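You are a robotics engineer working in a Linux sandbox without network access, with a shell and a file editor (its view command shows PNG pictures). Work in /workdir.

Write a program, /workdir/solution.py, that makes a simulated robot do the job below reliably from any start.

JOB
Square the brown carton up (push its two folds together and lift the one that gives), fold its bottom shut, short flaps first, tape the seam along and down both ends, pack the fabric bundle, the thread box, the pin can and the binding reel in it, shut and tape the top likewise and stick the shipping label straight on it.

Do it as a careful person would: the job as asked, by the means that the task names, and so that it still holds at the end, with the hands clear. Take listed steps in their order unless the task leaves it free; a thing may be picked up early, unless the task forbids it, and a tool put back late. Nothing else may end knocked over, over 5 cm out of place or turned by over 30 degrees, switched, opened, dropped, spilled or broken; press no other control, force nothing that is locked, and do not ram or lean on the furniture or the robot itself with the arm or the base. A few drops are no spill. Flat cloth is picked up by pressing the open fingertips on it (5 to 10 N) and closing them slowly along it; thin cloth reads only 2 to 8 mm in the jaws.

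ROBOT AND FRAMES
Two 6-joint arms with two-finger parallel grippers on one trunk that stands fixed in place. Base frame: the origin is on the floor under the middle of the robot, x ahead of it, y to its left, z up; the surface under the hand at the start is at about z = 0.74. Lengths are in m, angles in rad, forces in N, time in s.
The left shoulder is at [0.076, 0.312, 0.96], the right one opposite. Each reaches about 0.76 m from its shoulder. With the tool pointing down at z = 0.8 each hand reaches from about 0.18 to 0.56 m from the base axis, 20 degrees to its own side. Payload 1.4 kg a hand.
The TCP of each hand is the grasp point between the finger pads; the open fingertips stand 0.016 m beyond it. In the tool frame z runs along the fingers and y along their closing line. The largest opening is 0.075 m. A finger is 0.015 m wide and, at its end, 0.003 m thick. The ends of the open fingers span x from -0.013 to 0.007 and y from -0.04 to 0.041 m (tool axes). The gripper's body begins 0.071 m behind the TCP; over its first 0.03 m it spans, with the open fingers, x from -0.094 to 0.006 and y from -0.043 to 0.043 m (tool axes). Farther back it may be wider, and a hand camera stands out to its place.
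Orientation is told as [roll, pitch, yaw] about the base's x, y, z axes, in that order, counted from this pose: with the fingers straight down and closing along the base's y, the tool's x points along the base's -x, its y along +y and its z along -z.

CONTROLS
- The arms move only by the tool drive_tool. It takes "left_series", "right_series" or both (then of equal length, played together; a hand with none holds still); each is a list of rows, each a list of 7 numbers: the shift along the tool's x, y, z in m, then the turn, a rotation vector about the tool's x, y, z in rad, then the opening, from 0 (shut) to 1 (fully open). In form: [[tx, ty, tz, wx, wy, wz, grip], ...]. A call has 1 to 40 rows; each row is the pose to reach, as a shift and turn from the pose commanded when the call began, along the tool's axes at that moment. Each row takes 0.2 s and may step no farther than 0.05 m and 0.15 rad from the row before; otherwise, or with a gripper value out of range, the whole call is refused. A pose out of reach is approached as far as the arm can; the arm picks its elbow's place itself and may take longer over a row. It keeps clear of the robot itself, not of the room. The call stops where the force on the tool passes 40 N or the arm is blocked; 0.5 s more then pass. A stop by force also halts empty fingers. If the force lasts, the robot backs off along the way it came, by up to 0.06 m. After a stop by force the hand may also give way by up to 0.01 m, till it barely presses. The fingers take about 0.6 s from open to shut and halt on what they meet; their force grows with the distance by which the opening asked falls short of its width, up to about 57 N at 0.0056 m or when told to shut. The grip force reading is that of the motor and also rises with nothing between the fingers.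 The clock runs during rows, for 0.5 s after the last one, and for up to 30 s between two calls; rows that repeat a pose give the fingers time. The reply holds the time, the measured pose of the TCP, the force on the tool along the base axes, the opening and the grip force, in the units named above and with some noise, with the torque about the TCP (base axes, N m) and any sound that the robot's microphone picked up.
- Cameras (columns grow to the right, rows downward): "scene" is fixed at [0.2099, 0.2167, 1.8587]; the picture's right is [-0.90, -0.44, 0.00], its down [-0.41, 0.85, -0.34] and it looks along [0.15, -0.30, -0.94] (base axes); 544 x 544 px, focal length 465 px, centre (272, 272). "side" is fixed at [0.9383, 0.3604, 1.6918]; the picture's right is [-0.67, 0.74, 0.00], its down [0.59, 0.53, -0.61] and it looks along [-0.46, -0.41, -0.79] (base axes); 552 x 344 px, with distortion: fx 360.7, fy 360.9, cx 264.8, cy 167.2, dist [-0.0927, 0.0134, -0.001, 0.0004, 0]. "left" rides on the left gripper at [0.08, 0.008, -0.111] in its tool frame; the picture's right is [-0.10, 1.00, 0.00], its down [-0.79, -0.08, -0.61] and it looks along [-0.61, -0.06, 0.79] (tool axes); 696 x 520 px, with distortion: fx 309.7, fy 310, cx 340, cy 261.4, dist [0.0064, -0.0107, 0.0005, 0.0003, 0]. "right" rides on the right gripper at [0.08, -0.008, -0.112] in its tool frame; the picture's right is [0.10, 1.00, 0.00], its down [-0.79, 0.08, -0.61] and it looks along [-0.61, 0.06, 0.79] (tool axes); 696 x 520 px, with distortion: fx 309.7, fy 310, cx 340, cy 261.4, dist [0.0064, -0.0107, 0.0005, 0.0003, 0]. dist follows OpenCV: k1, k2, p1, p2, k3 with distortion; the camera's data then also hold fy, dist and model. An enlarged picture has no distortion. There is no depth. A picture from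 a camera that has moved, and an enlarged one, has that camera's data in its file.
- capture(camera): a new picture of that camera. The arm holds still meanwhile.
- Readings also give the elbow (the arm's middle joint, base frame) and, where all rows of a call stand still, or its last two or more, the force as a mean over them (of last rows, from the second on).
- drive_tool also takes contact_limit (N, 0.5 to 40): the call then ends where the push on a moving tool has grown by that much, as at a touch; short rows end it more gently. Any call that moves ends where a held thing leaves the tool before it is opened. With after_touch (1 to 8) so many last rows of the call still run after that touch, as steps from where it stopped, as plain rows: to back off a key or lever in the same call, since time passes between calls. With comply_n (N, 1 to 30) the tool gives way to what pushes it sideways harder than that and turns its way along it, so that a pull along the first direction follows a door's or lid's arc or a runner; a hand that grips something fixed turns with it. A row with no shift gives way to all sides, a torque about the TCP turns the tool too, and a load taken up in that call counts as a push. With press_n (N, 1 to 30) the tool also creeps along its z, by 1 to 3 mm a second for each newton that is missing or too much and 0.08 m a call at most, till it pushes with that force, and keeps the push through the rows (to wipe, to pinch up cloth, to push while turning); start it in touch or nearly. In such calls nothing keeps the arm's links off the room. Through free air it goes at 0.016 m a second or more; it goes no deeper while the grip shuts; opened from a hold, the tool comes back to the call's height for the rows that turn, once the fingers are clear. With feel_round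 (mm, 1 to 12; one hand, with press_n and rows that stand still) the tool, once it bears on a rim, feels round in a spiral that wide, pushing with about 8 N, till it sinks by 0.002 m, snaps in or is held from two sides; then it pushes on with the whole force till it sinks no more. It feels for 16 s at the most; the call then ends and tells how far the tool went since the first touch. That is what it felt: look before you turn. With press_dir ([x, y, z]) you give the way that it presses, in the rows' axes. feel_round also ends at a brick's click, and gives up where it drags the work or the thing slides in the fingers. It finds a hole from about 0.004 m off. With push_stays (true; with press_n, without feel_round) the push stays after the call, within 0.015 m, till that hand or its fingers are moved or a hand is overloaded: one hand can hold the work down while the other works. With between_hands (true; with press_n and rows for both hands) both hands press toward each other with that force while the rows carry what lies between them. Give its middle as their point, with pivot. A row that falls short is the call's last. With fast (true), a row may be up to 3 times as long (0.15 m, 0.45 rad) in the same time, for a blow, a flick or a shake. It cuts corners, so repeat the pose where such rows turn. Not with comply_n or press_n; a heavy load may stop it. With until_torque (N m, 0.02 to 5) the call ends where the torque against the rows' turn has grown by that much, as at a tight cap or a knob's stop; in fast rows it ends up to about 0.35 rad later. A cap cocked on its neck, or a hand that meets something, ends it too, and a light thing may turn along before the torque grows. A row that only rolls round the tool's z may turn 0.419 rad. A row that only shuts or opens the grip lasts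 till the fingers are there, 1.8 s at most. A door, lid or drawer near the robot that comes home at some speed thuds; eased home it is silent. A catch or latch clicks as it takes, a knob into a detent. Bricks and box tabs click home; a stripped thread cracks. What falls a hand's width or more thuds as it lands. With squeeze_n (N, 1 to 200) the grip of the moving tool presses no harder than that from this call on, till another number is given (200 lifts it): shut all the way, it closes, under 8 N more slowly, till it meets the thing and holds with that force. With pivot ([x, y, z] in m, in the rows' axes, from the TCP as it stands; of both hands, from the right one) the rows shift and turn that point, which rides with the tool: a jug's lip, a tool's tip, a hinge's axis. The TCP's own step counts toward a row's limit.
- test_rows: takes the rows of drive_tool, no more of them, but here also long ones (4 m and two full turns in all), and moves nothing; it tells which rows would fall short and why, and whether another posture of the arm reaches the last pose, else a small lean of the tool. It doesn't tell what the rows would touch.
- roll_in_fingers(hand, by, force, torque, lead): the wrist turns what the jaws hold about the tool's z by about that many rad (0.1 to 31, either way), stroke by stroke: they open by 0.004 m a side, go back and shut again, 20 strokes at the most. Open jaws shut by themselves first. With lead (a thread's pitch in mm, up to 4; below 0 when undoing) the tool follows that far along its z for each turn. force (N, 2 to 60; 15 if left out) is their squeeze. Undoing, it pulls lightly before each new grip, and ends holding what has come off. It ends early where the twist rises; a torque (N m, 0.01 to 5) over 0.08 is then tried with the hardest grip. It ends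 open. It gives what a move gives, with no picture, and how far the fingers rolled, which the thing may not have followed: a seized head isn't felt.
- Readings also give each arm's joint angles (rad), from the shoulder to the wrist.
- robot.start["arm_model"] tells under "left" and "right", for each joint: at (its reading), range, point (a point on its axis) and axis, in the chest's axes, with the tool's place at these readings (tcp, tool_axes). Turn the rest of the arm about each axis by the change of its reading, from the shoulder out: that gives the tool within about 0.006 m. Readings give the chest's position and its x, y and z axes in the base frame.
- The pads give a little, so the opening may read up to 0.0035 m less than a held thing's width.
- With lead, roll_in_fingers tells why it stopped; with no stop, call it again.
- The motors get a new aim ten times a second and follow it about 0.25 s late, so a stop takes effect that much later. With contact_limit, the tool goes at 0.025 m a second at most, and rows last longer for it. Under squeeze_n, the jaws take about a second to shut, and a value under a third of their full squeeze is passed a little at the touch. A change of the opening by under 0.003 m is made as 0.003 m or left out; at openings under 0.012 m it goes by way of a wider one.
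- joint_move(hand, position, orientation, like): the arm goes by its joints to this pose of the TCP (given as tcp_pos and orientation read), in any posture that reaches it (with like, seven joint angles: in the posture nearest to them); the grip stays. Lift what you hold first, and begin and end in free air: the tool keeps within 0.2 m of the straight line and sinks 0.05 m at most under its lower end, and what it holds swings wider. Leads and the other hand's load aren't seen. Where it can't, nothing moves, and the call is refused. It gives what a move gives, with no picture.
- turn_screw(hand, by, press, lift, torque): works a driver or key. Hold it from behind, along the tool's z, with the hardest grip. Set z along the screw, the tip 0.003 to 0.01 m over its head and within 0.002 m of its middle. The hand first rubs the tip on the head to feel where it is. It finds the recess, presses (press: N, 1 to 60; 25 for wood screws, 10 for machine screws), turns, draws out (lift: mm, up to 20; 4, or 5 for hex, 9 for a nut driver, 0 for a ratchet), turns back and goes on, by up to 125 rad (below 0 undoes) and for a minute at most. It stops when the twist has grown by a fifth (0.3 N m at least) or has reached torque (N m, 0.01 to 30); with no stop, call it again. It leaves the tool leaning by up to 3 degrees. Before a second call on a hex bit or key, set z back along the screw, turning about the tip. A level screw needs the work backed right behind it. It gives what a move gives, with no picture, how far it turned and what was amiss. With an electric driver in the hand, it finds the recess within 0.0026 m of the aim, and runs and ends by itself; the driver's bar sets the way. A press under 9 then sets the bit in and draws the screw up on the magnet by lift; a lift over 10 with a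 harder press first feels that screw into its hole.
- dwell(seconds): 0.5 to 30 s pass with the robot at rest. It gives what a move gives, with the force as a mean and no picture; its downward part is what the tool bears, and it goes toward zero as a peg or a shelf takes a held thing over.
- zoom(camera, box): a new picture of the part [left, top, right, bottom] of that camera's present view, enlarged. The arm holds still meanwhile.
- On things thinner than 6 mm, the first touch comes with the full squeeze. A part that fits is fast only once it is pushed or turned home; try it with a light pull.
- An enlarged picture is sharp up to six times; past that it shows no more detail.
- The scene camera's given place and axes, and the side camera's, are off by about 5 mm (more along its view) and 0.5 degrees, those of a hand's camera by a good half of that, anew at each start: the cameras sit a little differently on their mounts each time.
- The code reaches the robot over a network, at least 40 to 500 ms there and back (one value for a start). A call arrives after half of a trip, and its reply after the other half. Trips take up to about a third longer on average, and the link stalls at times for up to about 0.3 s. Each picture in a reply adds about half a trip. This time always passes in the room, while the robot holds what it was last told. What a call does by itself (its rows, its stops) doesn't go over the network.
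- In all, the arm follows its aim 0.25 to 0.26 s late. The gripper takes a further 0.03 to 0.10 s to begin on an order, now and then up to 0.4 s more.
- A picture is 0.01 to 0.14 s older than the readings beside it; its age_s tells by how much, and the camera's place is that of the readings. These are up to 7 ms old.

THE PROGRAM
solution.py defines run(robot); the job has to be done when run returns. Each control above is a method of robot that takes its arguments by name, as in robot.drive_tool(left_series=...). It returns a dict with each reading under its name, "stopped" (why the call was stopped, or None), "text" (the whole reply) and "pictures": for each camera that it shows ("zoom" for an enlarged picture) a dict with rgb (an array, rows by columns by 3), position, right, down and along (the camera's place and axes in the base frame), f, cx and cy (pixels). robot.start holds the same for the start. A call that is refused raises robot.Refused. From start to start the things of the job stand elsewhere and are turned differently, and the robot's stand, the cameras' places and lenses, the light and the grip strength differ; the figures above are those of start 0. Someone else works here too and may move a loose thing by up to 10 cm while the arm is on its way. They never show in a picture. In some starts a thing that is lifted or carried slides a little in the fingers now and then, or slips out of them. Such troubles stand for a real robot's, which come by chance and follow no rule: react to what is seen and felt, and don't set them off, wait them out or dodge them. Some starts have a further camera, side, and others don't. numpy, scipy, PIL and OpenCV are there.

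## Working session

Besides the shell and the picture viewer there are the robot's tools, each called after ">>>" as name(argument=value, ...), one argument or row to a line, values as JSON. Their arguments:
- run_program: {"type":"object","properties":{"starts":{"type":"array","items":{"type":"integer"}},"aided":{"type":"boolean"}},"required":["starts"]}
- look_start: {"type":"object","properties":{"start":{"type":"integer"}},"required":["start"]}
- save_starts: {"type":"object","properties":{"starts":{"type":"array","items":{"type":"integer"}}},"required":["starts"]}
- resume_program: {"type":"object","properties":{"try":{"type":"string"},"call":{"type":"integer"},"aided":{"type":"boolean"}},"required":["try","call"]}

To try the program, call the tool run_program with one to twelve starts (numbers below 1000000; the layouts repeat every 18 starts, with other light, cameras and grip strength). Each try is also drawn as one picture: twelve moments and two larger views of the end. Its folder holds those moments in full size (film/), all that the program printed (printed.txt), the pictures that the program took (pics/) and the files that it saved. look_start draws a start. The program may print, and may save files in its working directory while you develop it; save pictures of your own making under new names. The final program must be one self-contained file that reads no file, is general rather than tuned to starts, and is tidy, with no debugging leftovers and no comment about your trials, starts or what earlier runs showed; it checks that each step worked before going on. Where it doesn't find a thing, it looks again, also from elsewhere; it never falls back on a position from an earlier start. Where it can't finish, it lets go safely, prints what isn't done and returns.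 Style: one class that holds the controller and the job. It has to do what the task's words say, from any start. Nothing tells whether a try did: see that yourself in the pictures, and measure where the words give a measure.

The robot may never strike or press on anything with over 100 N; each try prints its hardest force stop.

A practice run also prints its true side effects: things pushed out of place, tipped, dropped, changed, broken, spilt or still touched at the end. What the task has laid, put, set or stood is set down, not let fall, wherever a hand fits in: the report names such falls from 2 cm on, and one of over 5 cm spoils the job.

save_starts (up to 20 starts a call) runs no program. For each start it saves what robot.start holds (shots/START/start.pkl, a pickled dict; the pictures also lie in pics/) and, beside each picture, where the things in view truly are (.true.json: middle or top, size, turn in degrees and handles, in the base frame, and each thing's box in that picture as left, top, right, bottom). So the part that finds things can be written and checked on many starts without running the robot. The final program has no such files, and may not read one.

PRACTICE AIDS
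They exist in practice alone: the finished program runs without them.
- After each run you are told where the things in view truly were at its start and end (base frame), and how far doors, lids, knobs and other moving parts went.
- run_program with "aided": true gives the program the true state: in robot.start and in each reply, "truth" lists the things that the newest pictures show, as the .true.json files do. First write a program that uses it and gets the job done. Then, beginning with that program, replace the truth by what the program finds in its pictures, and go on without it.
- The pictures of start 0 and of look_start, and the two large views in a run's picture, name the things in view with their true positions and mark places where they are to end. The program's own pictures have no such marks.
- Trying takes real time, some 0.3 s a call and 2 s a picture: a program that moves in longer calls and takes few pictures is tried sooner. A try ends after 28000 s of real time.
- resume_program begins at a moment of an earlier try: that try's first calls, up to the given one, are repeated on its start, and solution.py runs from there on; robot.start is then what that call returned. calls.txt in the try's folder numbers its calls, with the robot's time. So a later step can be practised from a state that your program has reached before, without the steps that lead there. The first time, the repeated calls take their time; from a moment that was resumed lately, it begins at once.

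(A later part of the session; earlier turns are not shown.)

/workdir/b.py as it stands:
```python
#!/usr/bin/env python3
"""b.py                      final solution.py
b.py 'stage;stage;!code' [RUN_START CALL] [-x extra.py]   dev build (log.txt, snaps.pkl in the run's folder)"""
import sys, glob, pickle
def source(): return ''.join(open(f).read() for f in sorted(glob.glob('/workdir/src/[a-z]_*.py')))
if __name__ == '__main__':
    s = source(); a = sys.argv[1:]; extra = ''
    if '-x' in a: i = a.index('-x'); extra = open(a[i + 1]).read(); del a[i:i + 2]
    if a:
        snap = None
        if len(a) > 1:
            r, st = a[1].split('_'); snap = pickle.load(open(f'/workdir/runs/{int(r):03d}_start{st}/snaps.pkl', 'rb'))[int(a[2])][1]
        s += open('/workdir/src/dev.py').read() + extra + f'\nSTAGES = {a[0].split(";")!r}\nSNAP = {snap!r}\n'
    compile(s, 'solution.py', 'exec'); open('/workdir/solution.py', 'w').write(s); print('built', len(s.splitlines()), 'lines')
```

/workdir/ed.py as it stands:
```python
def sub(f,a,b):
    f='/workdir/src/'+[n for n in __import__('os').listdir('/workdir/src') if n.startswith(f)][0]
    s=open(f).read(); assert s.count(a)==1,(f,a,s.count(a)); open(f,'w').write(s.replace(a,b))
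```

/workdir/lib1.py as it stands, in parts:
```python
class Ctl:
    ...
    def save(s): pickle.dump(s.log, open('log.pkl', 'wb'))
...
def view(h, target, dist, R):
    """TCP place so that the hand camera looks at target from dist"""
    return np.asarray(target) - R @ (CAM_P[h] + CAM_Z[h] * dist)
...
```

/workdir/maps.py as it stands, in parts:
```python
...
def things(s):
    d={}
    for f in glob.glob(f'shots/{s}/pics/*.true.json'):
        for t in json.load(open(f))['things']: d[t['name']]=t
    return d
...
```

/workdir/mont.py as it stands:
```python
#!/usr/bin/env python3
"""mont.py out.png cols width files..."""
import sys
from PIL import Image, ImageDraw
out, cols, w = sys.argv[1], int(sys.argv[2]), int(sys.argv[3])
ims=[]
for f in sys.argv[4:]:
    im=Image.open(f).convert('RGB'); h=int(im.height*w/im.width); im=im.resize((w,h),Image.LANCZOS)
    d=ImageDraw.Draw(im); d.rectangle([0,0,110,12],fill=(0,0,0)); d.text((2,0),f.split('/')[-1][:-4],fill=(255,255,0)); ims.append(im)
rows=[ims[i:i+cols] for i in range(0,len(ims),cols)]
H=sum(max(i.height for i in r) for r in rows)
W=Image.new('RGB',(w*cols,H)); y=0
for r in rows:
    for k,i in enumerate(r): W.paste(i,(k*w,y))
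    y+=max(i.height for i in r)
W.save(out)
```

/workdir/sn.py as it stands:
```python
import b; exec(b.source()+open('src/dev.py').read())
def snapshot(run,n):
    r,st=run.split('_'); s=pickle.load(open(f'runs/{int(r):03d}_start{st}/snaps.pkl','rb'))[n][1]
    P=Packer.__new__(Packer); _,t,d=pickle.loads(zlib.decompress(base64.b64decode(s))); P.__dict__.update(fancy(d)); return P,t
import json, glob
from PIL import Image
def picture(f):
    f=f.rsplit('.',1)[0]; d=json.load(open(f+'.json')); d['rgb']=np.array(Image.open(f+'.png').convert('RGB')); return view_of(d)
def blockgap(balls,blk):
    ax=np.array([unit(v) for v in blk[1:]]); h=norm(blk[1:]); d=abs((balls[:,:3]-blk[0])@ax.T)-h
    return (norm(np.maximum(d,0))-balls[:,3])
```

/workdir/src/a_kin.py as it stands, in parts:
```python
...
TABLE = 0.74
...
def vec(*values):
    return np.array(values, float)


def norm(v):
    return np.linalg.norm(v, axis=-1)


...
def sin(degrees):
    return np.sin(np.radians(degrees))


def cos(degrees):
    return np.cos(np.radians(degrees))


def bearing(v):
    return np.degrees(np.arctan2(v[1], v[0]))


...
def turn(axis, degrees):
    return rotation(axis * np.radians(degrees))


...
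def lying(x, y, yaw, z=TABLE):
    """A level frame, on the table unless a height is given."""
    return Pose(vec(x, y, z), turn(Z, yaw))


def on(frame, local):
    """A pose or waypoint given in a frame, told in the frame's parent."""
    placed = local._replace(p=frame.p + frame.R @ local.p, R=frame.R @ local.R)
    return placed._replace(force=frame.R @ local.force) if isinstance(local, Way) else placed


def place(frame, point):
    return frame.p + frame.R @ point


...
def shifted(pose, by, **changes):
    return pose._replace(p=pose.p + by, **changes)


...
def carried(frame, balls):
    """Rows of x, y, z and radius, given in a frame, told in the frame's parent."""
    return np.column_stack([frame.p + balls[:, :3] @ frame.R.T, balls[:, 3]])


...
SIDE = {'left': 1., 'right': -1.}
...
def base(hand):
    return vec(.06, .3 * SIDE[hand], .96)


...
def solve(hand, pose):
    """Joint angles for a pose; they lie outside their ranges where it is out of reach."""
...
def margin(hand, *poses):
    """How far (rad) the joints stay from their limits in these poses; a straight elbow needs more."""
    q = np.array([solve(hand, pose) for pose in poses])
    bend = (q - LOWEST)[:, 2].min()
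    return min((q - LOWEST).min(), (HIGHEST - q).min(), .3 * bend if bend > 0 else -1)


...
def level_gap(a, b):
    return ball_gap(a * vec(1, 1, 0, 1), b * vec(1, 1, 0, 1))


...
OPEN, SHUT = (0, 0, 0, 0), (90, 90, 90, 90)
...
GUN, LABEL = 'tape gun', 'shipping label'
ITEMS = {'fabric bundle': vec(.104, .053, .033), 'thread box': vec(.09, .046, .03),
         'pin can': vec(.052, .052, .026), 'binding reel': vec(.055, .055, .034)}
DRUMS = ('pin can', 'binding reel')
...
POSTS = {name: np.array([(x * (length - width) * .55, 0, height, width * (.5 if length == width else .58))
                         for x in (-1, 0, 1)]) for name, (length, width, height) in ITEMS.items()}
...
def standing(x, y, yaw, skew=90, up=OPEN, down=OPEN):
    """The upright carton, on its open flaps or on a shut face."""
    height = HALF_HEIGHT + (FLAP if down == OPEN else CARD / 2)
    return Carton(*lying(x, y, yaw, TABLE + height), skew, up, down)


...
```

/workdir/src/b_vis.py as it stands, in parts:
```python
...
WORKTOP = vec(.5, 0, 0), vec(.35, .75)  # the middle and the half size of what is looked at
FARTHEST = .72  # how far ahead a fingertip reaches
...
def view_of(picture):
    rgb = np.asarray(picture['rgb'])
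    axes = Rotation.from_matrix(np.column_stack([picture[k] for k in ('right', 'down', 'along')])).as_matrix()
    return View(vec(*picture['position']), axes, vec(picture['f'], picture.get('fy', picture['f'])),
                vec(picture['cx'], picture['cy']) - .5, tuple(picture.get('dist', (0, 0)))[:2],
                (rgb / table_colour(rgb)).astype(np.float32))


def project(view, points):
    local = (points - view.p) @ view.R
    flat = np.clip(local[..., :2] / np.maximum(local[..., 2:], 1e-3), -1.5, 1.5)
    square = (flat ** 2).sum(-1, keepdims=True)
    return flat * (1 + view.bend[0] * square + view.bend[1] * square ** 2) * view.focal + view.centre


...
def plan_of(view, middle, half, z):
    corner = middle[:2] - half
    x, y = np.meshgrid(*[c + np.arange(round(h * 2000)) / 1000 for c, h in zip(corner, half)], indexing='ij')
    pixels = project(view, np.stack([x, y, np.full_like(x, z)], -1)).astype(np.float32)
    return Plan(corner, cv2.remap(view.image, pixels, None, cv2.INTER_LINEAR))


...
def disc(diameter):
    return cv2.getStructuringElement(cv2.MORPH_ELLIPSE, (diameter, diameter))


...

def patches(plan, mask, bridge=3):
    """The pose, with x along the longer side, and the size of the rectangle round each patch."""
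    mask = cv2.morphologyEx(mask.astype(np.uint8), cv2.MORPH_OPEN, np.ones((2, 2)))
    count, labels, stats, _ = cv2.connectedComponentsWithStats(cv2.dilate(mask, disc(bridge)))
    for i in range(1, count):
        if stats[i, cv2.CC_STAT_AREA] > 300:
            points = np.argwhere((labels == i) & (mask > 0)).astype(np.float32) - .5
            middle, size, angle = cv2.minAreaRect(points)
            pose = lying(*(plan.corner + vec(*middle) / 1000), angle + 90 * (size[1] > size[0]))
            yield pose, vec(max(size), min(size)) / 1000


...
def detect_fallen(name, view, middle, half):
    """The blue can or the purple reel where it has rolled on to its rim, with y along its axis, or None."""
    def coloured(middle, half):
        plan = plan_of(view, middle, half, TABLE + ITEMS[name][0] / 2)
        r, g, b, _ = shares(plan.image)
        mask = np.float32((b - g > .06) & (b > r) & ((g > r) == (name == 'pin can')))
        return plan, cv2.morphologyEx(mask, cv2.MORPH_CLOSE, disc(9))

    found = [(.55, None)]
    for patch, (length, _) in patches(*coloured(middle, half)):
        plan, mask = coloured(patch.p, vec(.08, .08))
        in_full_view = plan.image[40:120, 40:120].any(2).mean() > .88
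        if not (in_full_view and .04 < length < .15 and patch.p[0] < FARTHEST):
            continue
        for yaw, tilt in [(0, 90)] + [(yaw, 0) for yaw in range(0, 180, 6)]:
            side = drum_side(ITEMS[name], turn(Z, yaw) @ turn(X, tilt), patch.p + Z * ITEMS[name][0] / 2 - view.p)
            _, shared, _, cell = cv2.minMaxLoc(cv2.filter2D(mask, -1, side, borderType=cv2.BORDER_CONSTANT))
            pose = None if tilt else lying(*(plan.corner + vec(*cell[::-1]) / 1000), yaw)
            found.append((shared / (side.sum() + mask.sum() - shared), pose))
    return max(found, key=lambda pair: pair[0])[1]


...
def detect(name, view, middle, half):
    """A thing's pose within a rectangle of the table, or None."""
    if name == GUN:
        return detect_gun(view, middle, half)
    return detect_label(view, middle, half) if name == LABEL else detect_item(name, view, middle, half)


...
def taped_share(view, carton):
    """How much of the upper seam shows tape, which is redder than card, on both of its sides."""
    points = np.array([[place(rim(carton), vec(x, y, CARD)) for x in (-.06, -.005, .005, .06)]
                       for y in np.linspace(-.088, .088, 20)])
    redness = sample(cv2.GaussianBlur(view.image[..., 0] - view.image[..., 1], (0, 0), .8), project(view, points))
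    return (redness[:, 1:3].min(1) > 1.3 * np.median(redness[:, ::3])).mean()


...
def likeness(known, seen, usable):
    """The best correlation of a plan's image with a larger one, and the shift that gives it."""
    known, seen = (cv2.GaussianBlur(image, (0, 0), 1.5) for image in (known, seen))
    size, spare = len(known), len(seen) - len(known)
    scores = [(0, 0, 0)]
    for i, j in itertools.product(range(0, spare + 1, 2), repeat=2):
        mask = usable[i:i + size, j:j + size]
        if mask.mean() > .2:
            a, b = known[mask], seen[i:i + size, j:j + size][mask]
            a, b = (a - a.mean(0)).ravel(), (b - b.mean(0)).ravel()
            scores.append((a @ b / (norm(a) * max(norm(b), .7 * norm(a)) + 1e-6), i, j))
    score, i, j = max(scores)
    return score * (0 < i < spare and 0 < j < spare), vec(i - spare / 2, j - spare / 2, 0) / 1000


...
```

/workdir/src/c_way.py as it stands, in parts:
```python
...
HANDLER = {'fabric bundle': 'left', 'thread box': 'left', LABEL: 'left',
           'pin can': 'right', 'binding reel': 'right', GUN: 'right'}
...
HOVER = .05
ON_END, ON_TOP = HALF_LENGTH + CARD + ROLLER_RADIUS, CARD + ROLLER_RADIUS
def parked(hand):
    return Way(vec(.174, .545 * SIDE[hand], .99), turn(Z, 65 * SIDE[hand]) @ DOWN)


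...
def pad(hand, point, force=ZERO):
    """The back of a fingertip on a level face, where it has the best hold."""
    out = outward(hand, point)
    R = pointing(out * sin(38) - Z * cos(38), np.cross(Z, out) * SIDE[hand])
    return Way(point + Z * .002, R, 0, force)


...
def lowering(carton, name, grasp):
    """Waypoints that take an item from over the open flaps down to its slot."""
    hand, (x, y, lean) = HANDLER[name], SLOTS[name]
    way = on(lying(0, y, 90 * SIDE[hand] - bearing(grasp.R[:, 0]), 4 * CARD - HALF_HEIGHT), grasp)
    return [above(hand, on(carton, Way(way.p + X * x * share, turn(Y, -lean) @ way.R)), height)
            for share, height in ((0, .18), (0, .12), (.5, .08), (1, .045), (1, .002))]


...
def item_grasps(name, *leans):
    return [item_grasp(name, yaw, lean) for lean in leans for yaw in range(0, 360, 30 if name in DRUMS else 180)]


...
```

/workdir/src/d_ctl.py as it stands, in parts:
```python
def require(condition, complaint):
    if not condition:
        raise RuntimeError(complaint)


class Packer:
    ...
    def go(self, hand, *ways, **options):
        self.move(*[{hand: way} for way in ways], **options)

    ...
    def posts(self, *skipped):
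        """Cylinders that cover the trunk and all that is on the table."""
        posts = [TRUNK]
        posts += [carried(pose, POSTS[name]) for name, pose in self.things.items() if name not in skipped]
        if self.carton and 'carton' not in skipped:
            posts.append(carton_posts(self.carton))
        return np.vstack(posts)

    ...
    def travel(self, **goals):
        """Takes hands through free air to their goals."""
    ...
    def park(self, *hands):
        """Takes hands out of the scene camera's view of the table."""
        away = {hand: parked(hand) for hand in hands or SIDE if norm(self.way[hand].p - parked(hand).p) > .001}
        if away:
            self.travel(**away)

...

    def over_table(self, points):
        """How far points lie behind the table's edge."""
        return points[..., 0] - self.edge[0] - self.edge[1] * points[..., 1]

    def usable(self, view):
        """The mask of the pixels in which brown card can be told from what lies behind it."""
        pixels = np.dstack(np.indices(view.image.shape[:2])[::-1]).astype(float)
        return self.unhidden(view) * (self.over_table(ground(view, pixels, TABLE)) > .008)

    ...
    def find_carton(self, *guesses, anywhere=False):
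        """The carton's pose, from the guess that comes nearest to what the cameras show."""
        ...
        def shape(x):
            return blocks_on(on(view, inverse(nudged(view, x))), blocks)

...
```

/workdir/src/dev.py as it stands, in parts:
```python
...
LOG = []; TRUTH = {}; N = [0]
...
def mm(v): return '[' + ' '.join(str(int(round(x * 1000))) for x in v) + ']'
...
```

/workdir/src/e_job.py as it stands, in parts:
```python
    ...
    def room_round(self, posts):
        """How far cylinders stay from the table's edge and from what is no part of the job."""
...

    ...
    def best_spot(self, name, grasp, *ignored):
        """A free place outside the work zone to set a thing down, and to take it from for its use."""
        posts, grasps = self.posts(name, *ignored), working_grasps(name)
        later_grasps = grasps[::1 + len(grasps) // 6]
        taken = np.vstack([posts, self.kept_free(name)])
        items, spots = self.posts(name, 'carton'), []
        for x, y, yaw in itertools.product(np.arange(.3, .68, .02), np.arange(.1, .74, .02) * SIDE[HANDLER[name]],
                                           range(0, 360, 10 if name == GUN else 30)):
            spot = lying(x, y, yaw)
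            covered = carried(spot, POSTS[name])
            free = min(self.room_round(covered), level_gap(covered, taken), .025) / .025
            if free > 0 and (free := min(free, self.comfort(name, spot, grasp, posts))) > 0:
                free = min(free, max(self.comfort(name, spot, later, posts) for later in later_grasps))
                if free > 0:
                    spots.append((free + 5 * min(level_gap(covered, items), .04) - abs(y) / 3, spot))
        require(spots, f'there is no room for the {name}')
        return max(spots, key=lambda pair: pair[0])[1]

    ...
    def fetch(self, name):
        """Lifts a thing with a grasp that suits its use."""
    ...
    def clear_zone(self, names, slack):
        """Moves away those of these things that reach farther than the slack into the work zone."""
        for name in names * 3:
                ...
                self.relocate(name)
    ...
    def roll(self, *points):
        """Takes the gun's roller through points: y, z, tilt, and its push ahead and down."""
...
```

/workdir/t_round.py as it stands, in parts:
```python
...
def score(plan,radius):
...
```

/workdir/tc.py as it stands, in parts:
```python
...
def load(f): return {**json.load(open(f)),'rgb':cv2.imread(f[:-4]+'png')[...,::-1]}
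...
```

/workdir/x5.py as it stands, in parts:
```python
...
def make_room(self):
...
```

```bash
cd /workdir && export OMP_NUM_THREADS=1 && cat > t_like.py <<'E'
from sn import *
d='runs/094_start213/pics/'; name='fabric bundle'
for z,h in (('364_zoom','366_left'),('353_zoom','355_left')):
    v=picture(d+z+'.png'); hv=picture(d+h+'.png')
    before=detect(name,v,vec(.47,.417,.74),vec(.2,.2))
    middle = place(before, Z * ITEMS[name][2]); half=np.full(2, round(.4 * ITEMS[name][0], 3))
    known=plan_of(v,middle,half,middle[2]); seen=plan_of(hv,middle,half+.024,middle[2]).image
    print('black share',1-known.image.any(2).mean(), likeness(known.image,seen,seen.mean(2)>.45), 'direct', detect(name,hv,before.p,vec(.12,.12)))
k=np.zeros_like(seen); k[24:-24,24:-24]=known.image
Image.fromarray((np.clip(np.hstack([k,seen])*170,0,255)).astype(np.uint8)).resize((792,396)).save('v/m.png')
E
python3 t_like.py; python3 - <<'E'
import os; os.chdir('/workdir')
from sn import *
for p in [(.548,-.537),(.6,-.3),(.65,-.3),(.7,-.3),(.6,-.5),(.6,-.6),(.5,-.65),(.65,-.5),(.6,-.1),(.5,0),(.3,-.3),(.25,-.45)]:
    it=lying(*p,0)
    m=[round(max(margin('right',on(it,g),shifted(on(it,g),Z*HOVER)) for g in item_grasps('pin can',l)),2) for l in (11,12,-12,-28)]
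    w=pad('right',it.p+Z*.026); print(p,round(norm(it.p[:2]-base('right')[:2]),3),m,'pad',round(margin('right',w,shifted(w,Z*.03)),2))
E
```

```text
black share 0.18452380952380953 (np.float32(0.29089284), array([-0.002,  0.   ,  0.   ])) direct Pose(p=array([0.471, 0.421, 0.74 ]), R=array([[ 0.555, -0.832,  0.   ],
       [ 0.832,  0.555,  0.   ],
       [ 0.   ,  0.   ,  1.   ]]))
black share 0.18452380952380953 (np.float32(0.28960916), array([-0.002,  0.   ,  0.   ])) direct Pose(p=array([0.471, 0.421, 0.74 ]), R=array([[ 0.555, -0.832,  0.   ],
       [ 0.832,  0.555,  0.   ],
       [ 0.   ,  0.   ,  1.   ]]))
(0.548, -0.537) 0.543 [np.float64(0.14), np.float64(0.14), -1, np.float64(0.27)] pad 0.43
(0.6, -0.3) 0.54 [np.float64(0.09), np.float64(0.09), -1, np.float64(0.28)] pad 0.44
(0.65, -0.3) 0.59 [np.float64(-0.49), np.float64(-0.49), -1, np.float64(0.12)] pad 0.35
(0.7, -0.3) 0.64 [-1, -1, -1, -1] pad 0.24
(0.6, -0.5) 0.576 [np.float64(-0.1), np.float64(-0.1), -1, np.float64(0.17)] pad 0.38
(0.6, -0.6) 0.618 [-1, -1, -1, -1] pad 0.29
(0.5, -0.65) 0.562 [np.float64(-0.08), np.float64(-0.07), -1, np.float64(0.22)] pad 0.4
(0.65, -0.5) 0.623 [-1, -1, -1, -1] pad 0.28
(0.6, -0.1) 0.576 [np.float64(-0.1), np.float64(-0.1), -1, np.float64(0.17)] pad 0.38
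(0.5, 0) 0.533 [np.float64(0.17), np.float64(0.18), np.float64(0.03), np.float64(0.29)] pad 0.45
(0.3, -0.3) 0.24 [np.float64(0.61), np.float64(0.61), np.float64(0.56), np.float64(0.44)] pad -0.05
(0.25, -0.45) 0.242 [np.float64(0.59), np.float64(0.59), np.float64(0.58), np.float64(0.5)] pad -0.04
```

View /workdir/v/m.png

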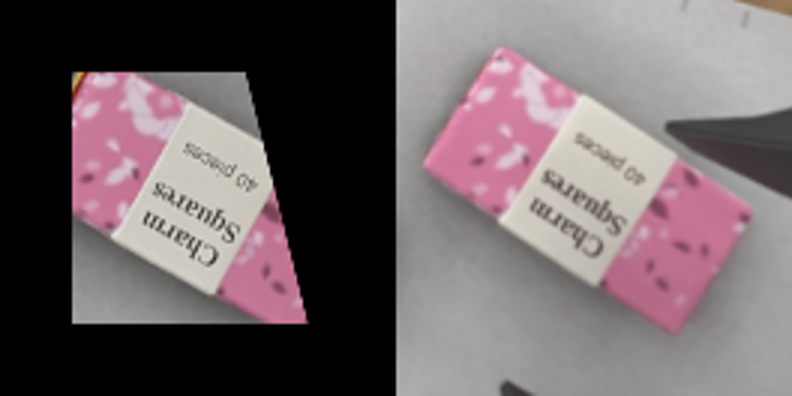

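```bash
cd /workdir && awk '{print $4}' runs/094_start207/calls.txt | tail -110 | uniq -c | tr -s ' \n' ' '; echo; ls runs/094_start207/pics/*.png | xargs -n1 basename | grep -v zoom | tail -12 | tr '\n' ' '; f=($(ls runs/094_start207/pics/*.png | tail -7)); python3 mont.py v/m.png 4 400 ${f[@]} $(ls runs/094_start207/pics/*right.png | tail -1)
```

```text
 4 zoom 7 drive_tool 7 zoom 1 drive_tool 1 capture 8 drive_tool 7 zoom 4 drive_tool 1 zoom 1 drive_tool 1 capture 8 drive_tool 60 zoom 
048_right.png 050_right.png 053_right.png 071_left.png 072_right.png 083_right.png 104_right.png 243_right.png 247_right.png 255_right.png 332_left.png 356_left.png 
```

View /workdir/v/m.png

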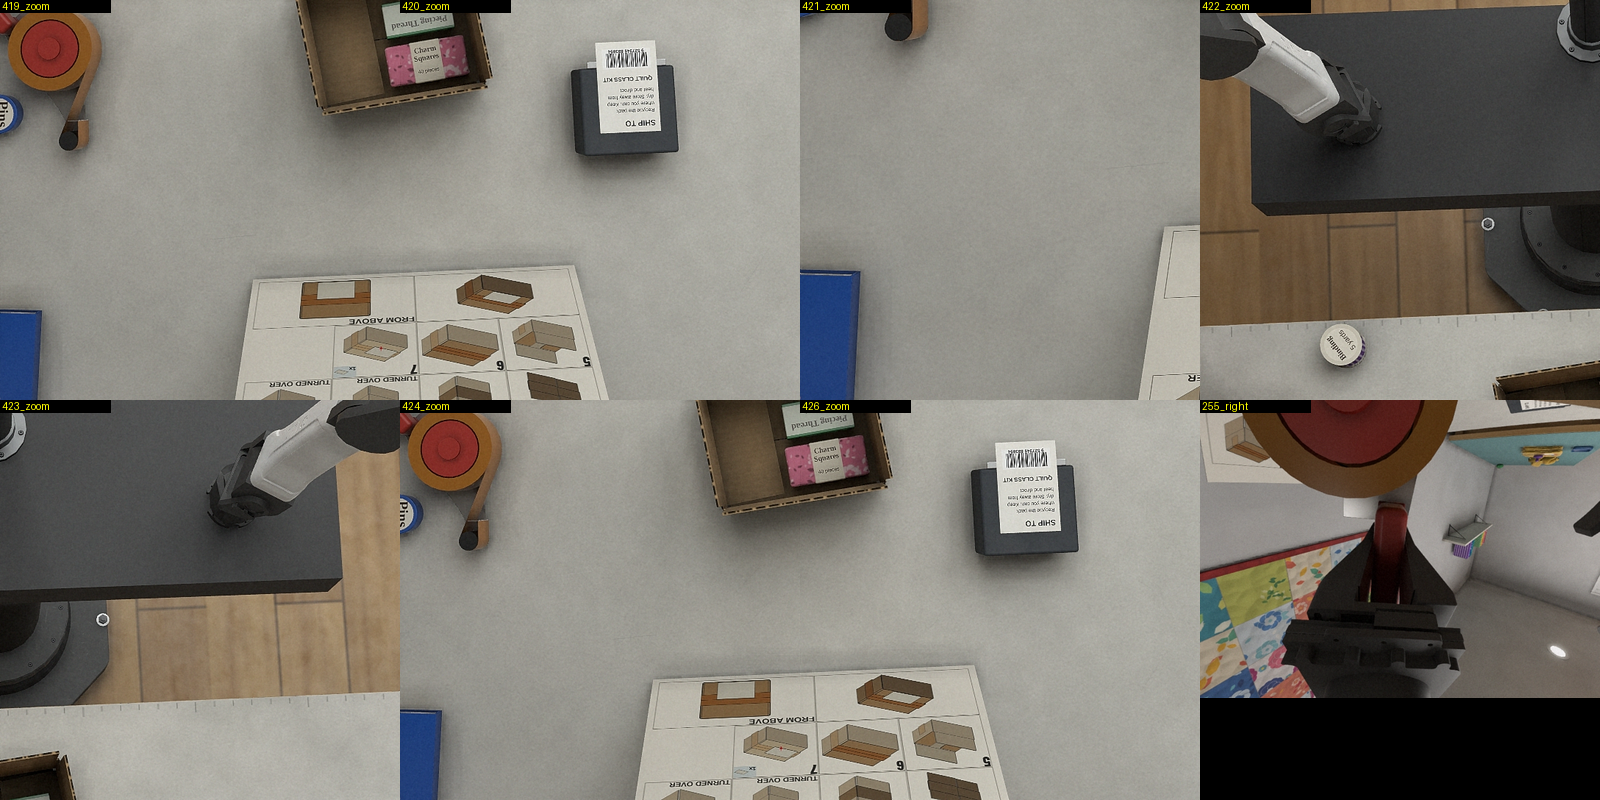

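```bash
cd /workdir && export OMP_NUM_THREADS=1 && cat >> sn.py <<'E'
def overviews(d):
    """all overviews (4 tiles) of a run folder: {number of last tile: view}"""
    fs=sorted(glob.glob(d+'/pics/*_zoom.json')); js=[json.load(open(f)) for f in fs]; f0=json.load(open(d+'/pics/000_scene.json')); out={}; i=0
    while i+3<len(js):
        if all(abs(j['f']/f0['f']-js[i]['f']/f0['f'])<1e-3 for j in js[i:i+4]) and abs(js[i]['cx']-f0['cx']*js[i]['f']/f0['f'])<2 and abs(js[i]['cy']-f0['cy']*js[i]['f']/f0['f'])<2 and js[i+1]['cx']<js[i]['cx']-99 and js[i+2]['cy']<js[i]['cy']-99:
            out[int(fs[i+3].split('/')[-1][:3])]=(lambda i=i: view_of({**js[i],'rgb':np.vstack([np.hstack([np.array(Image.open(fs[k][:-4]+'png').convert('RGB')) for k in (r,r+1)]) for r in (i,i+2)])})); i+=4
        else: i+=1
    return out
E
python3 - <<'E'
from sn import *
o=overviews('runs/094_start207'); print(list(o)[-4:])
v=o[max(o)](); p=detect('pin can',v,*WORKTOP); print(p and p.p)
for d in sorted(glob.glob('runs/08[78]_*')+glob.glob('runs/09[34]_*')):
    t=open(d+'/printed.txt').read()
    if 'slipped' in t or 'reach' in t:
        c=[l.split() for l in open(d+'/calls.txt')]
        jm=[x[1] for x in c if x[3]=='joint_move']
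        print(d[5:],t.count('slipped'),t.count('reach'),jm,c[-1][1])
E
```

```text
[410, 415, 420, 426]
[ 0.822 -0.521  0.74 ]
087_start101 1 0 ['3.6', '4.5', '112.9', '267.9'] 1109.3
088_start115 1 0 ['3.8', '4.8', '124.7', '125.8'] 568.7
088_start117 1 0 ['4.4', '5.2', '186.9', '187.7', '666.4', '667.2'] 994.5
088_start119 1 0 ['4.8', '5.6', '588.5', '589.4'] 1031.9
093_start200 1 0 ['4.2', '5.0', '603.9', '604.6'] 1050.1
093_start205 1 0 ['3.6', '4.5', '706.9', '707.8'] 1143.5
093_start210 1 0 ['4.4', '5.2', '557.7', '558.5'] 1001.8
094_start206 2 0 ['5.2', '6.1', '390.2', '391.1', '677.2', '678.3'] 1125.9
094_start207 0 4 ['5.3', '6.5'] 832.8
094_start215 0 1 ['4.8', '5.9'] 1147.7
094_start216 1 0 ['4.8', '5.9', '509.8', '510.9'] 695.3
094_start220 1 0 ['5.2', '6.3', '138.2', '193.9'] 1195.3
```

```bash
cd /workdir && export OMP_NUM_THREADS=1 && nproc && python3 - <<'E'
from ed import sub
sub('b','''    """The pose, with x along the longer side, and the size of the rectangle round each patch."""
    mask = cv2.morphologyEx(mask.astype(np.uint8), cv2.MORPH_OPEN, np.ones((2, 2)))
    count, labels, stats, _ = cv2.connectedComponentsWithStats(cv2.dilate(mask, disc(bridge)))
    for i in range(1, count):
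        if stats[i, cv2.CC_STAT_AREA] > 300:
            points = np.argwhere((labels == i) & (mask > 0)).astype(np.float32) - .5
            middle, size, angle = cv2.minAreaRect(points)
            pose = lying(*(plan.corner + vec(*middle) / 1000), angle + 90 * (size[1] > size[0]))
            yield pose, vec(max(size), min(size)) / 1000
''','''    """The pose, with x along the longer side, and the size of the rectangle round each patch in full view."""
    mask = cv2.morphologyEx(mask.astype(np.uint8), cv2.MORPH_OPEN, np.ones((2, 2)))
    count, labels, stats, _ = cv2.connectedComponentsWithStats(cv2.dilate(mask, disc(bridge)))
    cut_off = set(labels[(mask > 0) & ~pictured(plan.image)])
    for i in range(1, count):
        if stats[i, cv2.CC_STAT_AREA] > 300 and i not in cut_off:
            points = np.argwhere((labels == i) & (mask > 0)).astype(np.float32) - .5
            middle, size, angle = cv2.minAreaRect(points)
            pose = lying(*(plan.corner + vec(*middle) / 1000), angle + 90 * (size[1] > size[0]))
            if pose.p[0] < FARTHEST:
                yield pose, vec(max(size), min(size)) / 1000
''')
sub('b','''def patches(plan''','''def pictured(image):
    """Where a plan's image lies well within the picture that it was drawn from."""
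    return cv2.erode(image.any(2).astype(np.uint8), disc(7), borderValue=0) > 0


def patches(plan''')
sub('b','''        if not (in_full_view and .04 < length < .15 and patch.p[0] < FARTHEST):''','''        if not (in_full_view and .04 < length < .15):''')
sub('b','''    known, seen = (cv2.GaussianBlur(image, (0, 0), 1.5) for image in (known, seen))
    size, spare = len(known), len(seen) - len(known)
''','''    size, spare, valid = len(known), len(seen) - len(known), pictured(known)
    known, seen = (cv2.GaussianBlur(image, (0, 0), 1.5) for image in (known, seen))
''')
sub('b','''        mask = usable[i:i + size, j:j + size]
''','''        mask = usable[i:i + size, j:j + size] & valid
''')
sub('d','''    def over_table(self, points):''','''    def in_sight(self, posts):
        """Whether the scene camera's picture takes in these cylinders, with a little to spare."""
        rims = [posts[:, :3] + Z * TABLE + way * (posts[:, 3:] + .015) for way in (X, Y, -X, -Y)]
        pixels = project(self.whole, np.vstack(rims))
        return ((pixels > 0) & (pixels < self.whole.image.shape[1::-1])).all()

    def over_table(self, points):''')
sub('e','''                    spots.append((free + 5 * min(level_gap(covered, items), .04) - abs(y) / 3, spot))
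''','''                    apart = 5 * min(level_gap(covered, items), .04)
                    spots.append((free + apart + .2 * self.in_sight(covered) - abs(y) / 3, spot))
''')
E
cat > t_over.py <<'E'
from sn import *
import sys
from multiprocessing import Pool
def one(d):
    o=overviews(d); seen={n:[] for n in [*ITEMS,GUN]}
    for k in list(o)[::3]:
        v=o[k]()
        for n in seen:
            f=n in DRUMS and detect_fallen(n,v,*WORKTOP); p=f or detect(n,v,*WORKTOP); s=seen[n]
            q=p.p[:2] if p else vec(9,9)
            if s and norm(s[-1][0]-q)<.012: s[-1][1]+=1
            else: s.append([q,1,'F' if f else ''])
    return d[5:]+' '+' | '.join(n[:3]+' '+' '.join((f"{f}{q[0]*100:.0f},{q[1]*100:.0f}" if q[0]<9 else '-')+f'x{c}' for q,c,f in s) for n,s in seen.items())
if __name__=='__main__':
    with Pool(2) as p:
        for r in p.imap(one,sorted(sum([glob.glob('runs/'+a) for a in sys.argv[1:]],[]))): print(r,flush=True)
E
timeout 570 python3 t_over.py '094_*' '093_*'
```

```text
1
093_start200 fab 47,30x2 48,37x3 48,-0x2 -x2 | thr 56,27x6 42,1x1 -x2 | pin 43,-24x2 57,-41x4 58,-50x1 -x2 | bin 40,-36x7 -x2 | tap 63,-29x2 47,-45x7
093_start201 fab 43,19x2 54,19x3 50,-1x2 -x2 | thr 42,5x2 47,27x4 43,-1x1 -x2 | pin 34,-32x2 30,-35x4 50,-11x1 -x2 | bin 29,-46x6 50,-1x1 -x2 | tap 48,-54x2 36,-50x2 35,-51x5
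093_start202 fab 44,34x5 50,0x2 -x2 | thr 58,26x6 44,1x1 -x2 | pin 38,-24x6 51,-9x1 -x2 | bin 38,-34x6 44,-7x1 -x2 | tap 58,-30x2 45,-42x7
093_start203 fab 41,35x6 -x4 | thr 52,41x6 -x4 | pin 44,-17x2 -x6 50,-9x1 -x1 | bin 44,-32x8 -x2 | tap 64,-18x2 54,-43x3 56,-42x5
093_start204 fab 37,33x5 51,3x2 -x2 | thr 50,36x2 44,41x4 45,3x1 -x2 | pin 47,-33x6 52,-6x1 -x2 | bin 41,-18x2 46,-42x4 46,-5x1 -x2 | tap 66,-22x2 55,-40x7
093_start205 fab 33,45x5 34,37x1 51,1x1 -x2 | thr 42,47x6 45,2x1 -x2 | pin 41,-6x2 47,-30x5 -x2 | bin 42,-18x2 50,-42x5 -x2 | tap 65,-10x2 62,-42x7
093_start206 fab 41,39x1 | thr 50,40x1 | pin 40,-17x1 | bin 40,-27x1 | tap 61,-22x1
093_start207 fab 35,36x1 | thr 44,33x1 | pin 32,-27x1 | bin 32,-35x1 | tap 56,-32x1
093_start208 fab 40,45x6 49,2x1 -x2 | thr 49,46x6 43,2x1 -x2 | pin 39,-7x2 55,-51x4 50,-7x1 -x2 | bin 43,-22x2 45,-30x5 -x2 | tap 64,-13x2 55,-41x7
093_start209 fab 29,38x5 50,1x2 -x2 | thr 34,26x6 45,1x1 -x2 | pin 43,-12x2 58,-32x4 51,-9x1 -x2 | bin 48,-23x2 58,-52x4 50,1x1 -x2 | tap 66,-18x2 46,-36x7
093_start210 fab 44,32x2 44,38x4 50,1x1 -x2 | thr 53,31x2 55,44x4 44,1x1 -x2 | pin 39,-24x6 50,-9x1 -x2 | bin 39,-33x7 -x2 | tap 62,-28x2 47,-41x7
093_start211 fab 42,31x2 45,38x3 -x4 | thr 50,27x2 57,44x4 -x3 | pin 33,-23x6 49,-9x1 -x2 | bin 32,-37x6 49,2x1 -x2 | tap 58,-37x2 39,-46x7
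094_start206 fab 41,39x6 49,1x1 -x2 | thr 50,40x6 43,1x1 -x2 | pin 40,-17x2 54,-34x5 -x2 | bin 40,-27x2 40,-32x5 -x2 | tap 61,-22x2 45,-42x7
094_start207 fab 35,36x6 49,2x4 | thr 44,33x6 43,2x4 | pin 32,-27x2 -x8 | bin 32,-35x10 | tap 56,-32x2 -x8
094_start212 fab 50,46x5 48,43x1 50,3x1 -x2 | thr 57,26x2 55,34x4 44,3x1 -x2 | pin 40,-12x2 56,-38x4 50,-6x1 -x2 | bin 38,-28x7 -x2 | tap 62,-25x2 -x7
094_start213 fab 63,3x2 -x4 | thr 50,20x2 51,30x4 | pin 30,-30x6 | bin 25,-44x6 | tap 48,-40x2 33,-47x4
094_start214 fab 42,29x2 42,34x4 50,1x1 -x2 | thr 51,28x2 51,38x4 44,1x1 -x2 | pin 36,-23x6 51,-9x1 -x2 | bin 35,-34x7 -x2 | tap 55,-32x2 41,-42x7
094_start215 fab 39,32x6 50,2x1 -x2 | thr 51,28x2 51,35x4 44,2x1 -x2 | pin 32,-21x2 53,-43x4 51,-7x1 -x2 | bin 30,-30x7 -x2 | tap 51,-35x2 35,-41x2 35,-42x5
094_start216 fab 37,25x2 56,44x4 | thr 49,35x6 | pin 31,-26x6 | bin 30,-42x6 | tap 51,-33x2 39,-42x2 -x2
094_start217 fab 27,42x5 -x4 | thr 40,45x6 -x3 | pin 44,-29x6 51,-9x1 -x2 | bin 40,-18x2 41,-38x5 -x2 | tap 62,-15x2 51,-42x7
094_start218 fab 48,29x2 51,39x3 50,1x2 -x2 | thr 58,27x6 44,1x1 -x2 | pin 45,-25x2 59,-42x4 51,-9x1 -x2 | bin 42,-37x6 44,-7x1 -x2 | tap 65,-30x2 48,-46x7
094_start219 fab 43,19x2 55,20x3 50,-1x2 -x2 | thr 42,5x2 47,27x4 44,-1x1 -x2 | pin 35,-31x2 31,-34x4 50,-10x1 -x2 | bin 29,-45x6 44,-9x1 -x2 | tap 48,-52x2 37,-49x2 36,-50x5
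094_start220 fab 43,34x6 -x3 | thr 57,26x6 44,-1x1 -x2 | pin 38,-24x6 50,-9x1 -x2 | bin 38,-34x7 -x2 | tap 57,-30x2 45,-42x7
094_start221 fab 42,36x5 50,2x2 -x2 | thr 53,42x6 44,2x1 -x2 | pin 44,-17x2 46,-40x4 50,-8x1 -x2 | bin 44,-31x6 44,-7x1 -x2 | tap 65,-18x2 57,-43x2 59,-43x5
```

```bash
cd /workdir && export OMP_NUM_THREADS=1 && cat > t_hand.py <<'E'
from sn import *
import sys, collections
C=collections.Counter(); bad=[]
for d in sorted(sum([glob.glob('runs/'+a) for a in sys.argv[1:]],[])):
    o=overviews(d); v=o[min(o)](); T={n:detect(n,v,*WORKTOP) for n in [*ITEMS,GUN]}
    fs=[f for f in sorted(glob.glob(d+'/pics/*.png')) if ('left' in f or 'right' in f) and '000_' not in f][:18]
    for f in fs[1::4]+fs[16:17]:
        hv=picture(f)
        for n,t in T.items():
            if not t: continue
            c=carried(t,POSTS[n]); px=project(hv,np.vstack([c[:,:3]+Z*TABLE*(c[0,2]<.5)+w*(c[:,3:]+.02) for w in (X,Y,-X,-Y)]))
            ok=(px>0).all() and (px[:,0]<696).all() and ((px[:,1]<225)|((px[:,1]<330)&((px[:,0]<150)|(px[:,0]>540)))).all() and norm(hv.p-t.p)<.48
            fa=n in DRUMS and detect_fallen(n,hv,t.p,vec(.28,.28)); p=fa or detect(n,hv,t.p,vec(.28,.28))
            r='none' if not p else 'fallen' if fa else 'ok' if norm(p.p-t.p)<.07 else 'far'
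            C[n,'full' if ok else 'part',r]+=1
            if (ok and r!='ok') or r in('far','fallen'): bad.append((f[5:8]+f[14:17]+f[-14:-4],n[:3],r,ok,round(norm(hv.p-t.p),2),p and mm(p.p-t.p)))
for k in sorted(C): print(k,C[k])
for b_ in bad[:30]: print(*b_)
E
timeout 570 python3 t_hand.py '094_*' '093_start20*'; python3 -c "
from sn import *
print(carried(lying(.5,0,0),POSTS['pin can']))"
```

```text
('binding reel', 'full', 'ok') 2
('binding reel', 'part', 'far') 4
('binding reel', 'part', 'none') 111
('binding reel', 'part', 'ok') 15
('fabric bundle', 'full', 'ok') 1
('fabric bundle', 'part', 'none') 114
('fabric bundle', 'part', 'ok') 17
('pin can', 'full', 'none') 1
('pin can', 'full', 'ok') 8
('pin can', 'part', 'none') 95
('pin can', 'part', 'ok') 28
('tape gun', 'part', 'none') 131
('tape gun', 'part', 'ok') 1
('thread box', 'full', 'none') 2
('thread box', 'part', 'none') 107
('thread box', 'part', 'ok') 23
093200/035_right bin far False 0.42 [93 141 0]
093201s/014_left bin far False 0.5 [90 109 0]
093201/036_right thr none True 0.39 None
093206s/059_left bin far False 0.61 [182 114 0]
093208/091_right pin none True 0.26 None
093209s/023_left bin far False 0.58 [-24 142 0]
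094219/036_right thr none True 0.39 None
[[0.5   0.    0.766 0.026]
 [0.5   0.    0.766 0.026]
 [0.5   0.    0.766 0.026]]
```

```bash
cd /workdir && export OMP_NUM_THREADS=1 && python3 - <<'E'
from sn import *
T=[]
for r,f,n in (('093_start200','035_right','binding reel'),('093_start201','014_left','binding reel'),('093_start206','059_left','binding reel'),('093_start209','023_left','binding reel'),('093_start201','036_right','thread box'),('093_start208','091_right','pin can')):
    d='runs/'+r; o=overviews(d); t=detect(n,o[min(o)](),*WORKTOP); hv=picture(f'{d}/pics/{f}.png'); p=detect(n,hv,t.p,vec(.28,.28)) or t
    im=(np.clip(hv.image*170,0,255)).astype(np.uint8); cv2.circle(im,tuple(map(int,project(hv,p.p+Z*.03))),40,(255,0,0),2); T.append(cv2.resize(im,(464,346)))
Image.fromarray(np.vstack([np.hstack(T[:3]),np.hstack(T[3:])])).save('v/m.png')
E
```

```text
(no output)
```

View /workdir/v/m.png

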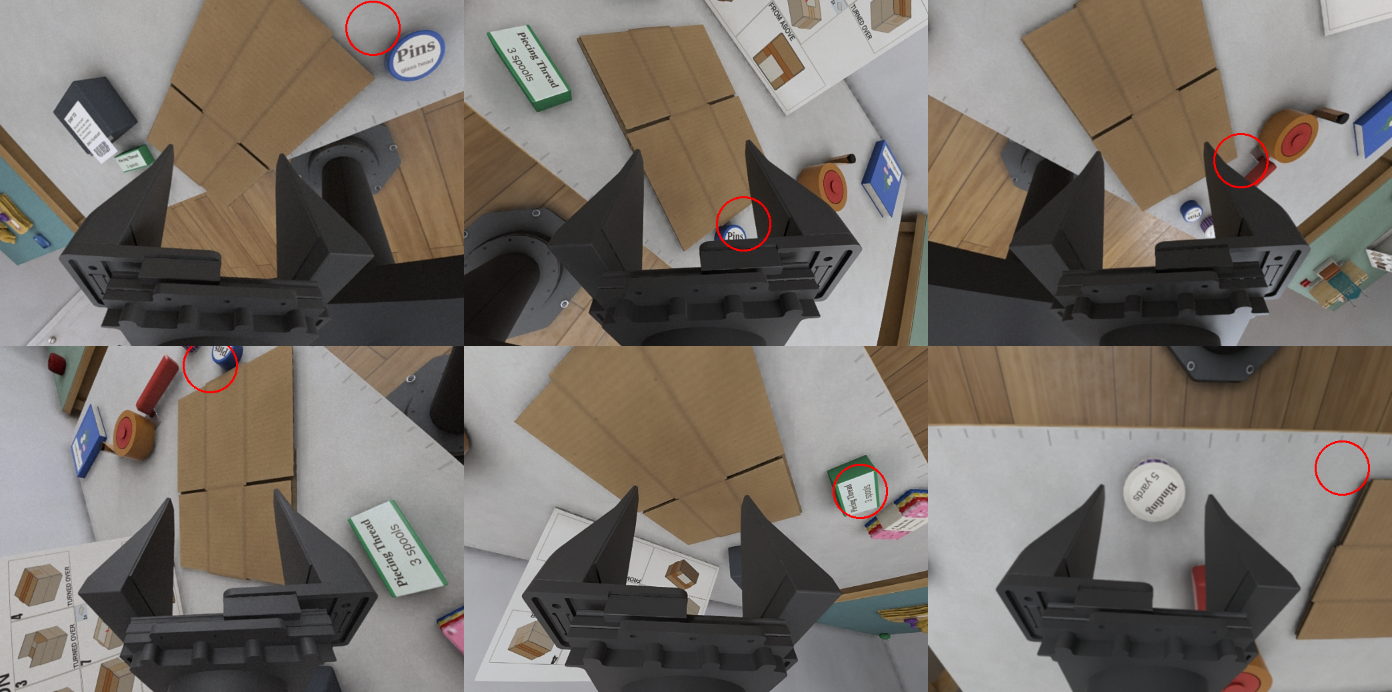

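```bash
cd /workdir && export OMP_NUM_THREADS=1 && cat > t_reel.py <<'E'
from sn import *
n='binding reel'
def feats(view,p):
    plan=plan_of(view,p,vec(.06,.06),TABLE+ITEMS[n][2]); radius=ITEMS[n][0]/2
    light = cv2.GaussianBlur(plan.image[..., 1], (0, 0), 1); score = np.zeros_like(light)
    for angle in range(0, 360, 10):
        inner, outer = (np.roll(light, (-round(r * cos(angle)), -round(r * sin(angle))), (0, 1)) for r in (radius * 1000 - 2.5, radius * 1000 + 2.5))
        score += np.clip((inner - outer) / .06, -1, 1) / 36
    s=cv2.GaussianBlur(score,(0,0),1)[57:64,57:64].max()
    pr=cv2.blur(cv2.morphologyEx(light,cv2.MORPH_BLACKHAT,disc(9)),(21,21))[60,60]
    return round(float(s),2),round(float(pr),3),round(float(pictured(plan.image)[35:85,35:85].mean()),2)
A=[];B=[];F=[]
for d in sorted(glob.glob('runs/09[34]_*')+glob.glob('runs/088_*')):
    o=overviews(d)
    if not o: continue
    v=o[min(o)](); t=detect(n,v,*WORKTOP)
    if not t: print(d,'none'); continue
    A.append(feats(v,t.p))
    fs=[f for f in sorted(glob.glob(d+'/pics/*.png')) if ('left' in f or 'right' in f) and '000_' not in f][:18]
    for f in fs:
        hv=picture(f); p=detect(n,hv,t.p,vec(.28,.28))
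        if p: (B if norm(p.p-t.p)<.07 else F).append(feats(hv,p.p))
for k,a in (('scene',A),('hand',B),('false',F)): print(k,len(a),np.percentile(a,[0,5,50,95,100],axis=0).T)
print(sorted(F,key=lambda f:-f[1])[:12])
E
timeout 570 python3 t_reel.py
```

```text
scene 36 [[0.99  0.998 1.    1.    1.   ]
 [0.066 0.074 0.097 0.12  0.132]
 [1.    1.    1.    1.    1.   ]]
hand 102 [[0.7   0.73  0.94  1.    1.   ]
 [0.026 0.031 0.071 0.109 0.13 ]
 [0.7   0.791 1.    1.    1.   ]]
false 28 [[0.7   0.71  0.74  0.819 0.84 ]
 [0.    0.    0.002 0.046 0.059]
 [0.91  0.917 1.    1.    1.   ]]
[(0.75, 0.059, 1.0), (0.72, 0.049, 1.0), (0.73, 0.04, 1.0), (0.8, 0.035, 1.0), (0.74, 0.017, 1.0), (0.78, 0.013, 1.0), (0.71, 0.013, 1.0), (0.71, 0.012, 0.96), (0.7, 0.008, 0.91), (0.75, 0.006, 1.0), (0.74, 0.006, 1.0), (0.75, 0.002, 0.93)]
```

```bash
cd /workdir && export OMP_NUM_THREADS=1 && python3 - <<'E'
from ed import sub
sub('b','''    score *= cv2.erode(light, disc(25)) < .85 * cv2.dilate(light, disc(25))
''','''    score *= cv2.blur(cv2.morphologyEx(light, cv2.MORPH_BLACKHAT, disc(9)), (21, 21)) > .02
''')
sub('b','if score[best] > .7 else None','if score[best] > .85 else None')
sub('e','''                self.roll((ON_END + .003, -.062, tilt, -6, .5))
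''','''                self.roll((ON_END + .003, -.062, tilt, -6, .5))
        self.carton = self.carton._replace(up=SHUT)
''')
sub('e','''        self.carton = self.carton._replace(up=SHUT)
        self.park('left')
''','''        self.park('left')
''')
sub('e','''    def tape(self):
        """Tapes the upper seam along and down both ends, and lays the gun down again."""
        self.fetch(GUN)
''','''    def taped(self):
        """Whether a strip has been laid and cut, and is seen to cover the upper seam."""
        if self.carton.up != SHUT:
            return False
        self.find_carton(self.carton)
        return taped_share(self.last_seen['carton'], self.carton) > .9

    def tape(self):
        """Tapes the upper seam along and down both ends, and lays the gun down again."""
        if self.taped():
            return
        self.fetch(GUN)
''')
sub('e','''        self.find_carton(self.carton)
        require(taped_share(self.last_seen['carton'], self.carton) > .9, 'the tape does not cover the seam')
''','''        require(self.taped(), 'the tape does not cover the seam')
''')
E
cat > fz.py <<'E'
import random, os, time
def fuzz(self):
    global require
    self.make_room(); rng=np.random.default_rng(int(os.environ.get('SEED',0))+int(self.edge[0]*1e4))
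    def req(c,m):
        if not c and any(w in m for w in ('reach','free way','no room','cannot be')): raise RuntimeError(m)
    globals()['require']=req
    self.carton=standing(self.bench.p[0]+.01,self.bench.p[1],4,down=SHUT); self.park(); base0=dict(self.things); res=[]; n=0
    for k,name in enumerate(ITEMS):
        for trial in range(int(os.environ.get('N',6))):
            self.things={m:p for m,p in base0.items() if m not in list(ITEMS)[:k]}; self.load=dict.fromkeys(SIDE)
            for h in SIDE: self.way[h]=parked(h); self.sent[h]=np.append(solve(h,parked(h)),1)
            for _ in range(99):
                a=rng.uniform(0,360); p=shifted(on(base0[name],lying(0,0,rng.uniform(-30,30),0)),turn(Z,a)@X*rng.uniform(.04,.1)); c=carried(p,POSTS[name])
                if self.room_round(c)>0 and level_gap(c,self.posts(name))>.003: break
            self.things[name]=p; n+=1; m0=len(LOG)
            try:
                self.clear_zone([name],.02); self.fetch(name); ways=lowering(self.carton,*self.load[HANDLER[name]]); self.travel(**{HANDLER[name]:ways[0]}); self.go(HANDLER[name],*ways[1:])
            except RuntimeError as e:
                res.append(f"{name[:3]}{mm(p.p[:2])}{bearing(p.R[:,0]):.0f} {str(e)[:24]} {'/'.join(f.name for f in traceback.extract_tb(e.__traceback__)[1:4])}")
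    print(f'{len(res)}/{n}','label',mm(base0[LABEL].p[:2]),*res,sep='\n   ' if res else ' ',flush=True)
E
(time N=6 Q=-q python3 dr.py '!exec(open("fz.py").read(),globals());!fuzz(self)' 2>&1 | grep -v "^[0-9]*: " ) > /tmp/fz.txt 2>&1 & sleep 575; cat /tmp/fz.txt
```

```text
real	1m55.015s
user	3m44.874s
sys	0m0.926s
```

```bash
cd /workdir && export OMP_NUM_THREADS=1 && N=2 Q=-q python3 dr.py '!exec(open("fz.py").read(),globals());!fuzz(self)' 0 2>&1 | cut -c1-400
```

```text
0: 70s EXC TypeError("'>' not supported between instances of 'int' and 'NoneType'")['pick', 'travel', 'route'] 0.000
```

```bash
cd /workdir && export OMP_NUM_THREADS=1 && sed -i 's/self.way\[h\]=parked(h);/self.way[h]=parked(h)._replace(grip=1);/' fz.py && (time N=6 Q=-q timeout 570 python3 dr.py '!exec(open("fz.py").read(),globals());!fuzz(self)' 2>&1 | cut -c1-260)
```

```text
0/24 label [542 447]
0/24 label [569 230]
0/24 label [638 248]
0: 777s 
1: 637s 
2: 1047s fetch/pick feeder left 0.004
0/24 label [654 91]
3: 958s fetch/pick feeder left 0.004; relocate/pick feeder left 0.003
0/24 label [632 406]
0/24 label [662 235]
4: 798s fetch/pick feeder left 0.007
5: 711s fetch/pick feeder left 0.004; pick/travel feeder left 0.011
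0/24 label [500 478]
0/24 label [579 362]
6: 768s 
7: 697s fetch/pick feeder left 0.010
0/24 label [540 275]
0/24 label [598 445]
8: 707s fetch/pick feeder left 0.011
9: 666s fetch/pick feeder left 0.005
0/24 label [478 453]
0/24 label [589 461]
10: 798s fetch/pick feeder left 0.004; relocate/pick feeder left 0.006; pick/grip feeder left 0.007; pick/travel feeder left 0.007
11: 706s 
0/24 label [633 312]
12: 843s relocate/pick feeder left 0.010; pull_clear/drag feeder left -0.005; fetch/pick feeder left 0.004; pick/grip feeder left 0.004
0/24 label [615 292]
13: 798s fetch/pick feeder left 0.004; pick/grip feeder left 0.004; pull_clear/drag feeder left 0.001
0/24 label [594 181]
0/24 label [692 243]
14: 801s pull_clear/drag feeder left 0.012
15: 789s relocate/pick feeder left 0.011; pick/grip feeder left 0.011; fetch/pick feeder left 0.007
0/24 label [599 279]
16: 714s 
0/24 label [596 240]
17: 745s pick/travel feeder left 0.004; fetch/pick feeder left 0.004; pick/grip feeder left 0.004
real	5m16.833s
user	10m25.386s
sys	0m1.422s
```

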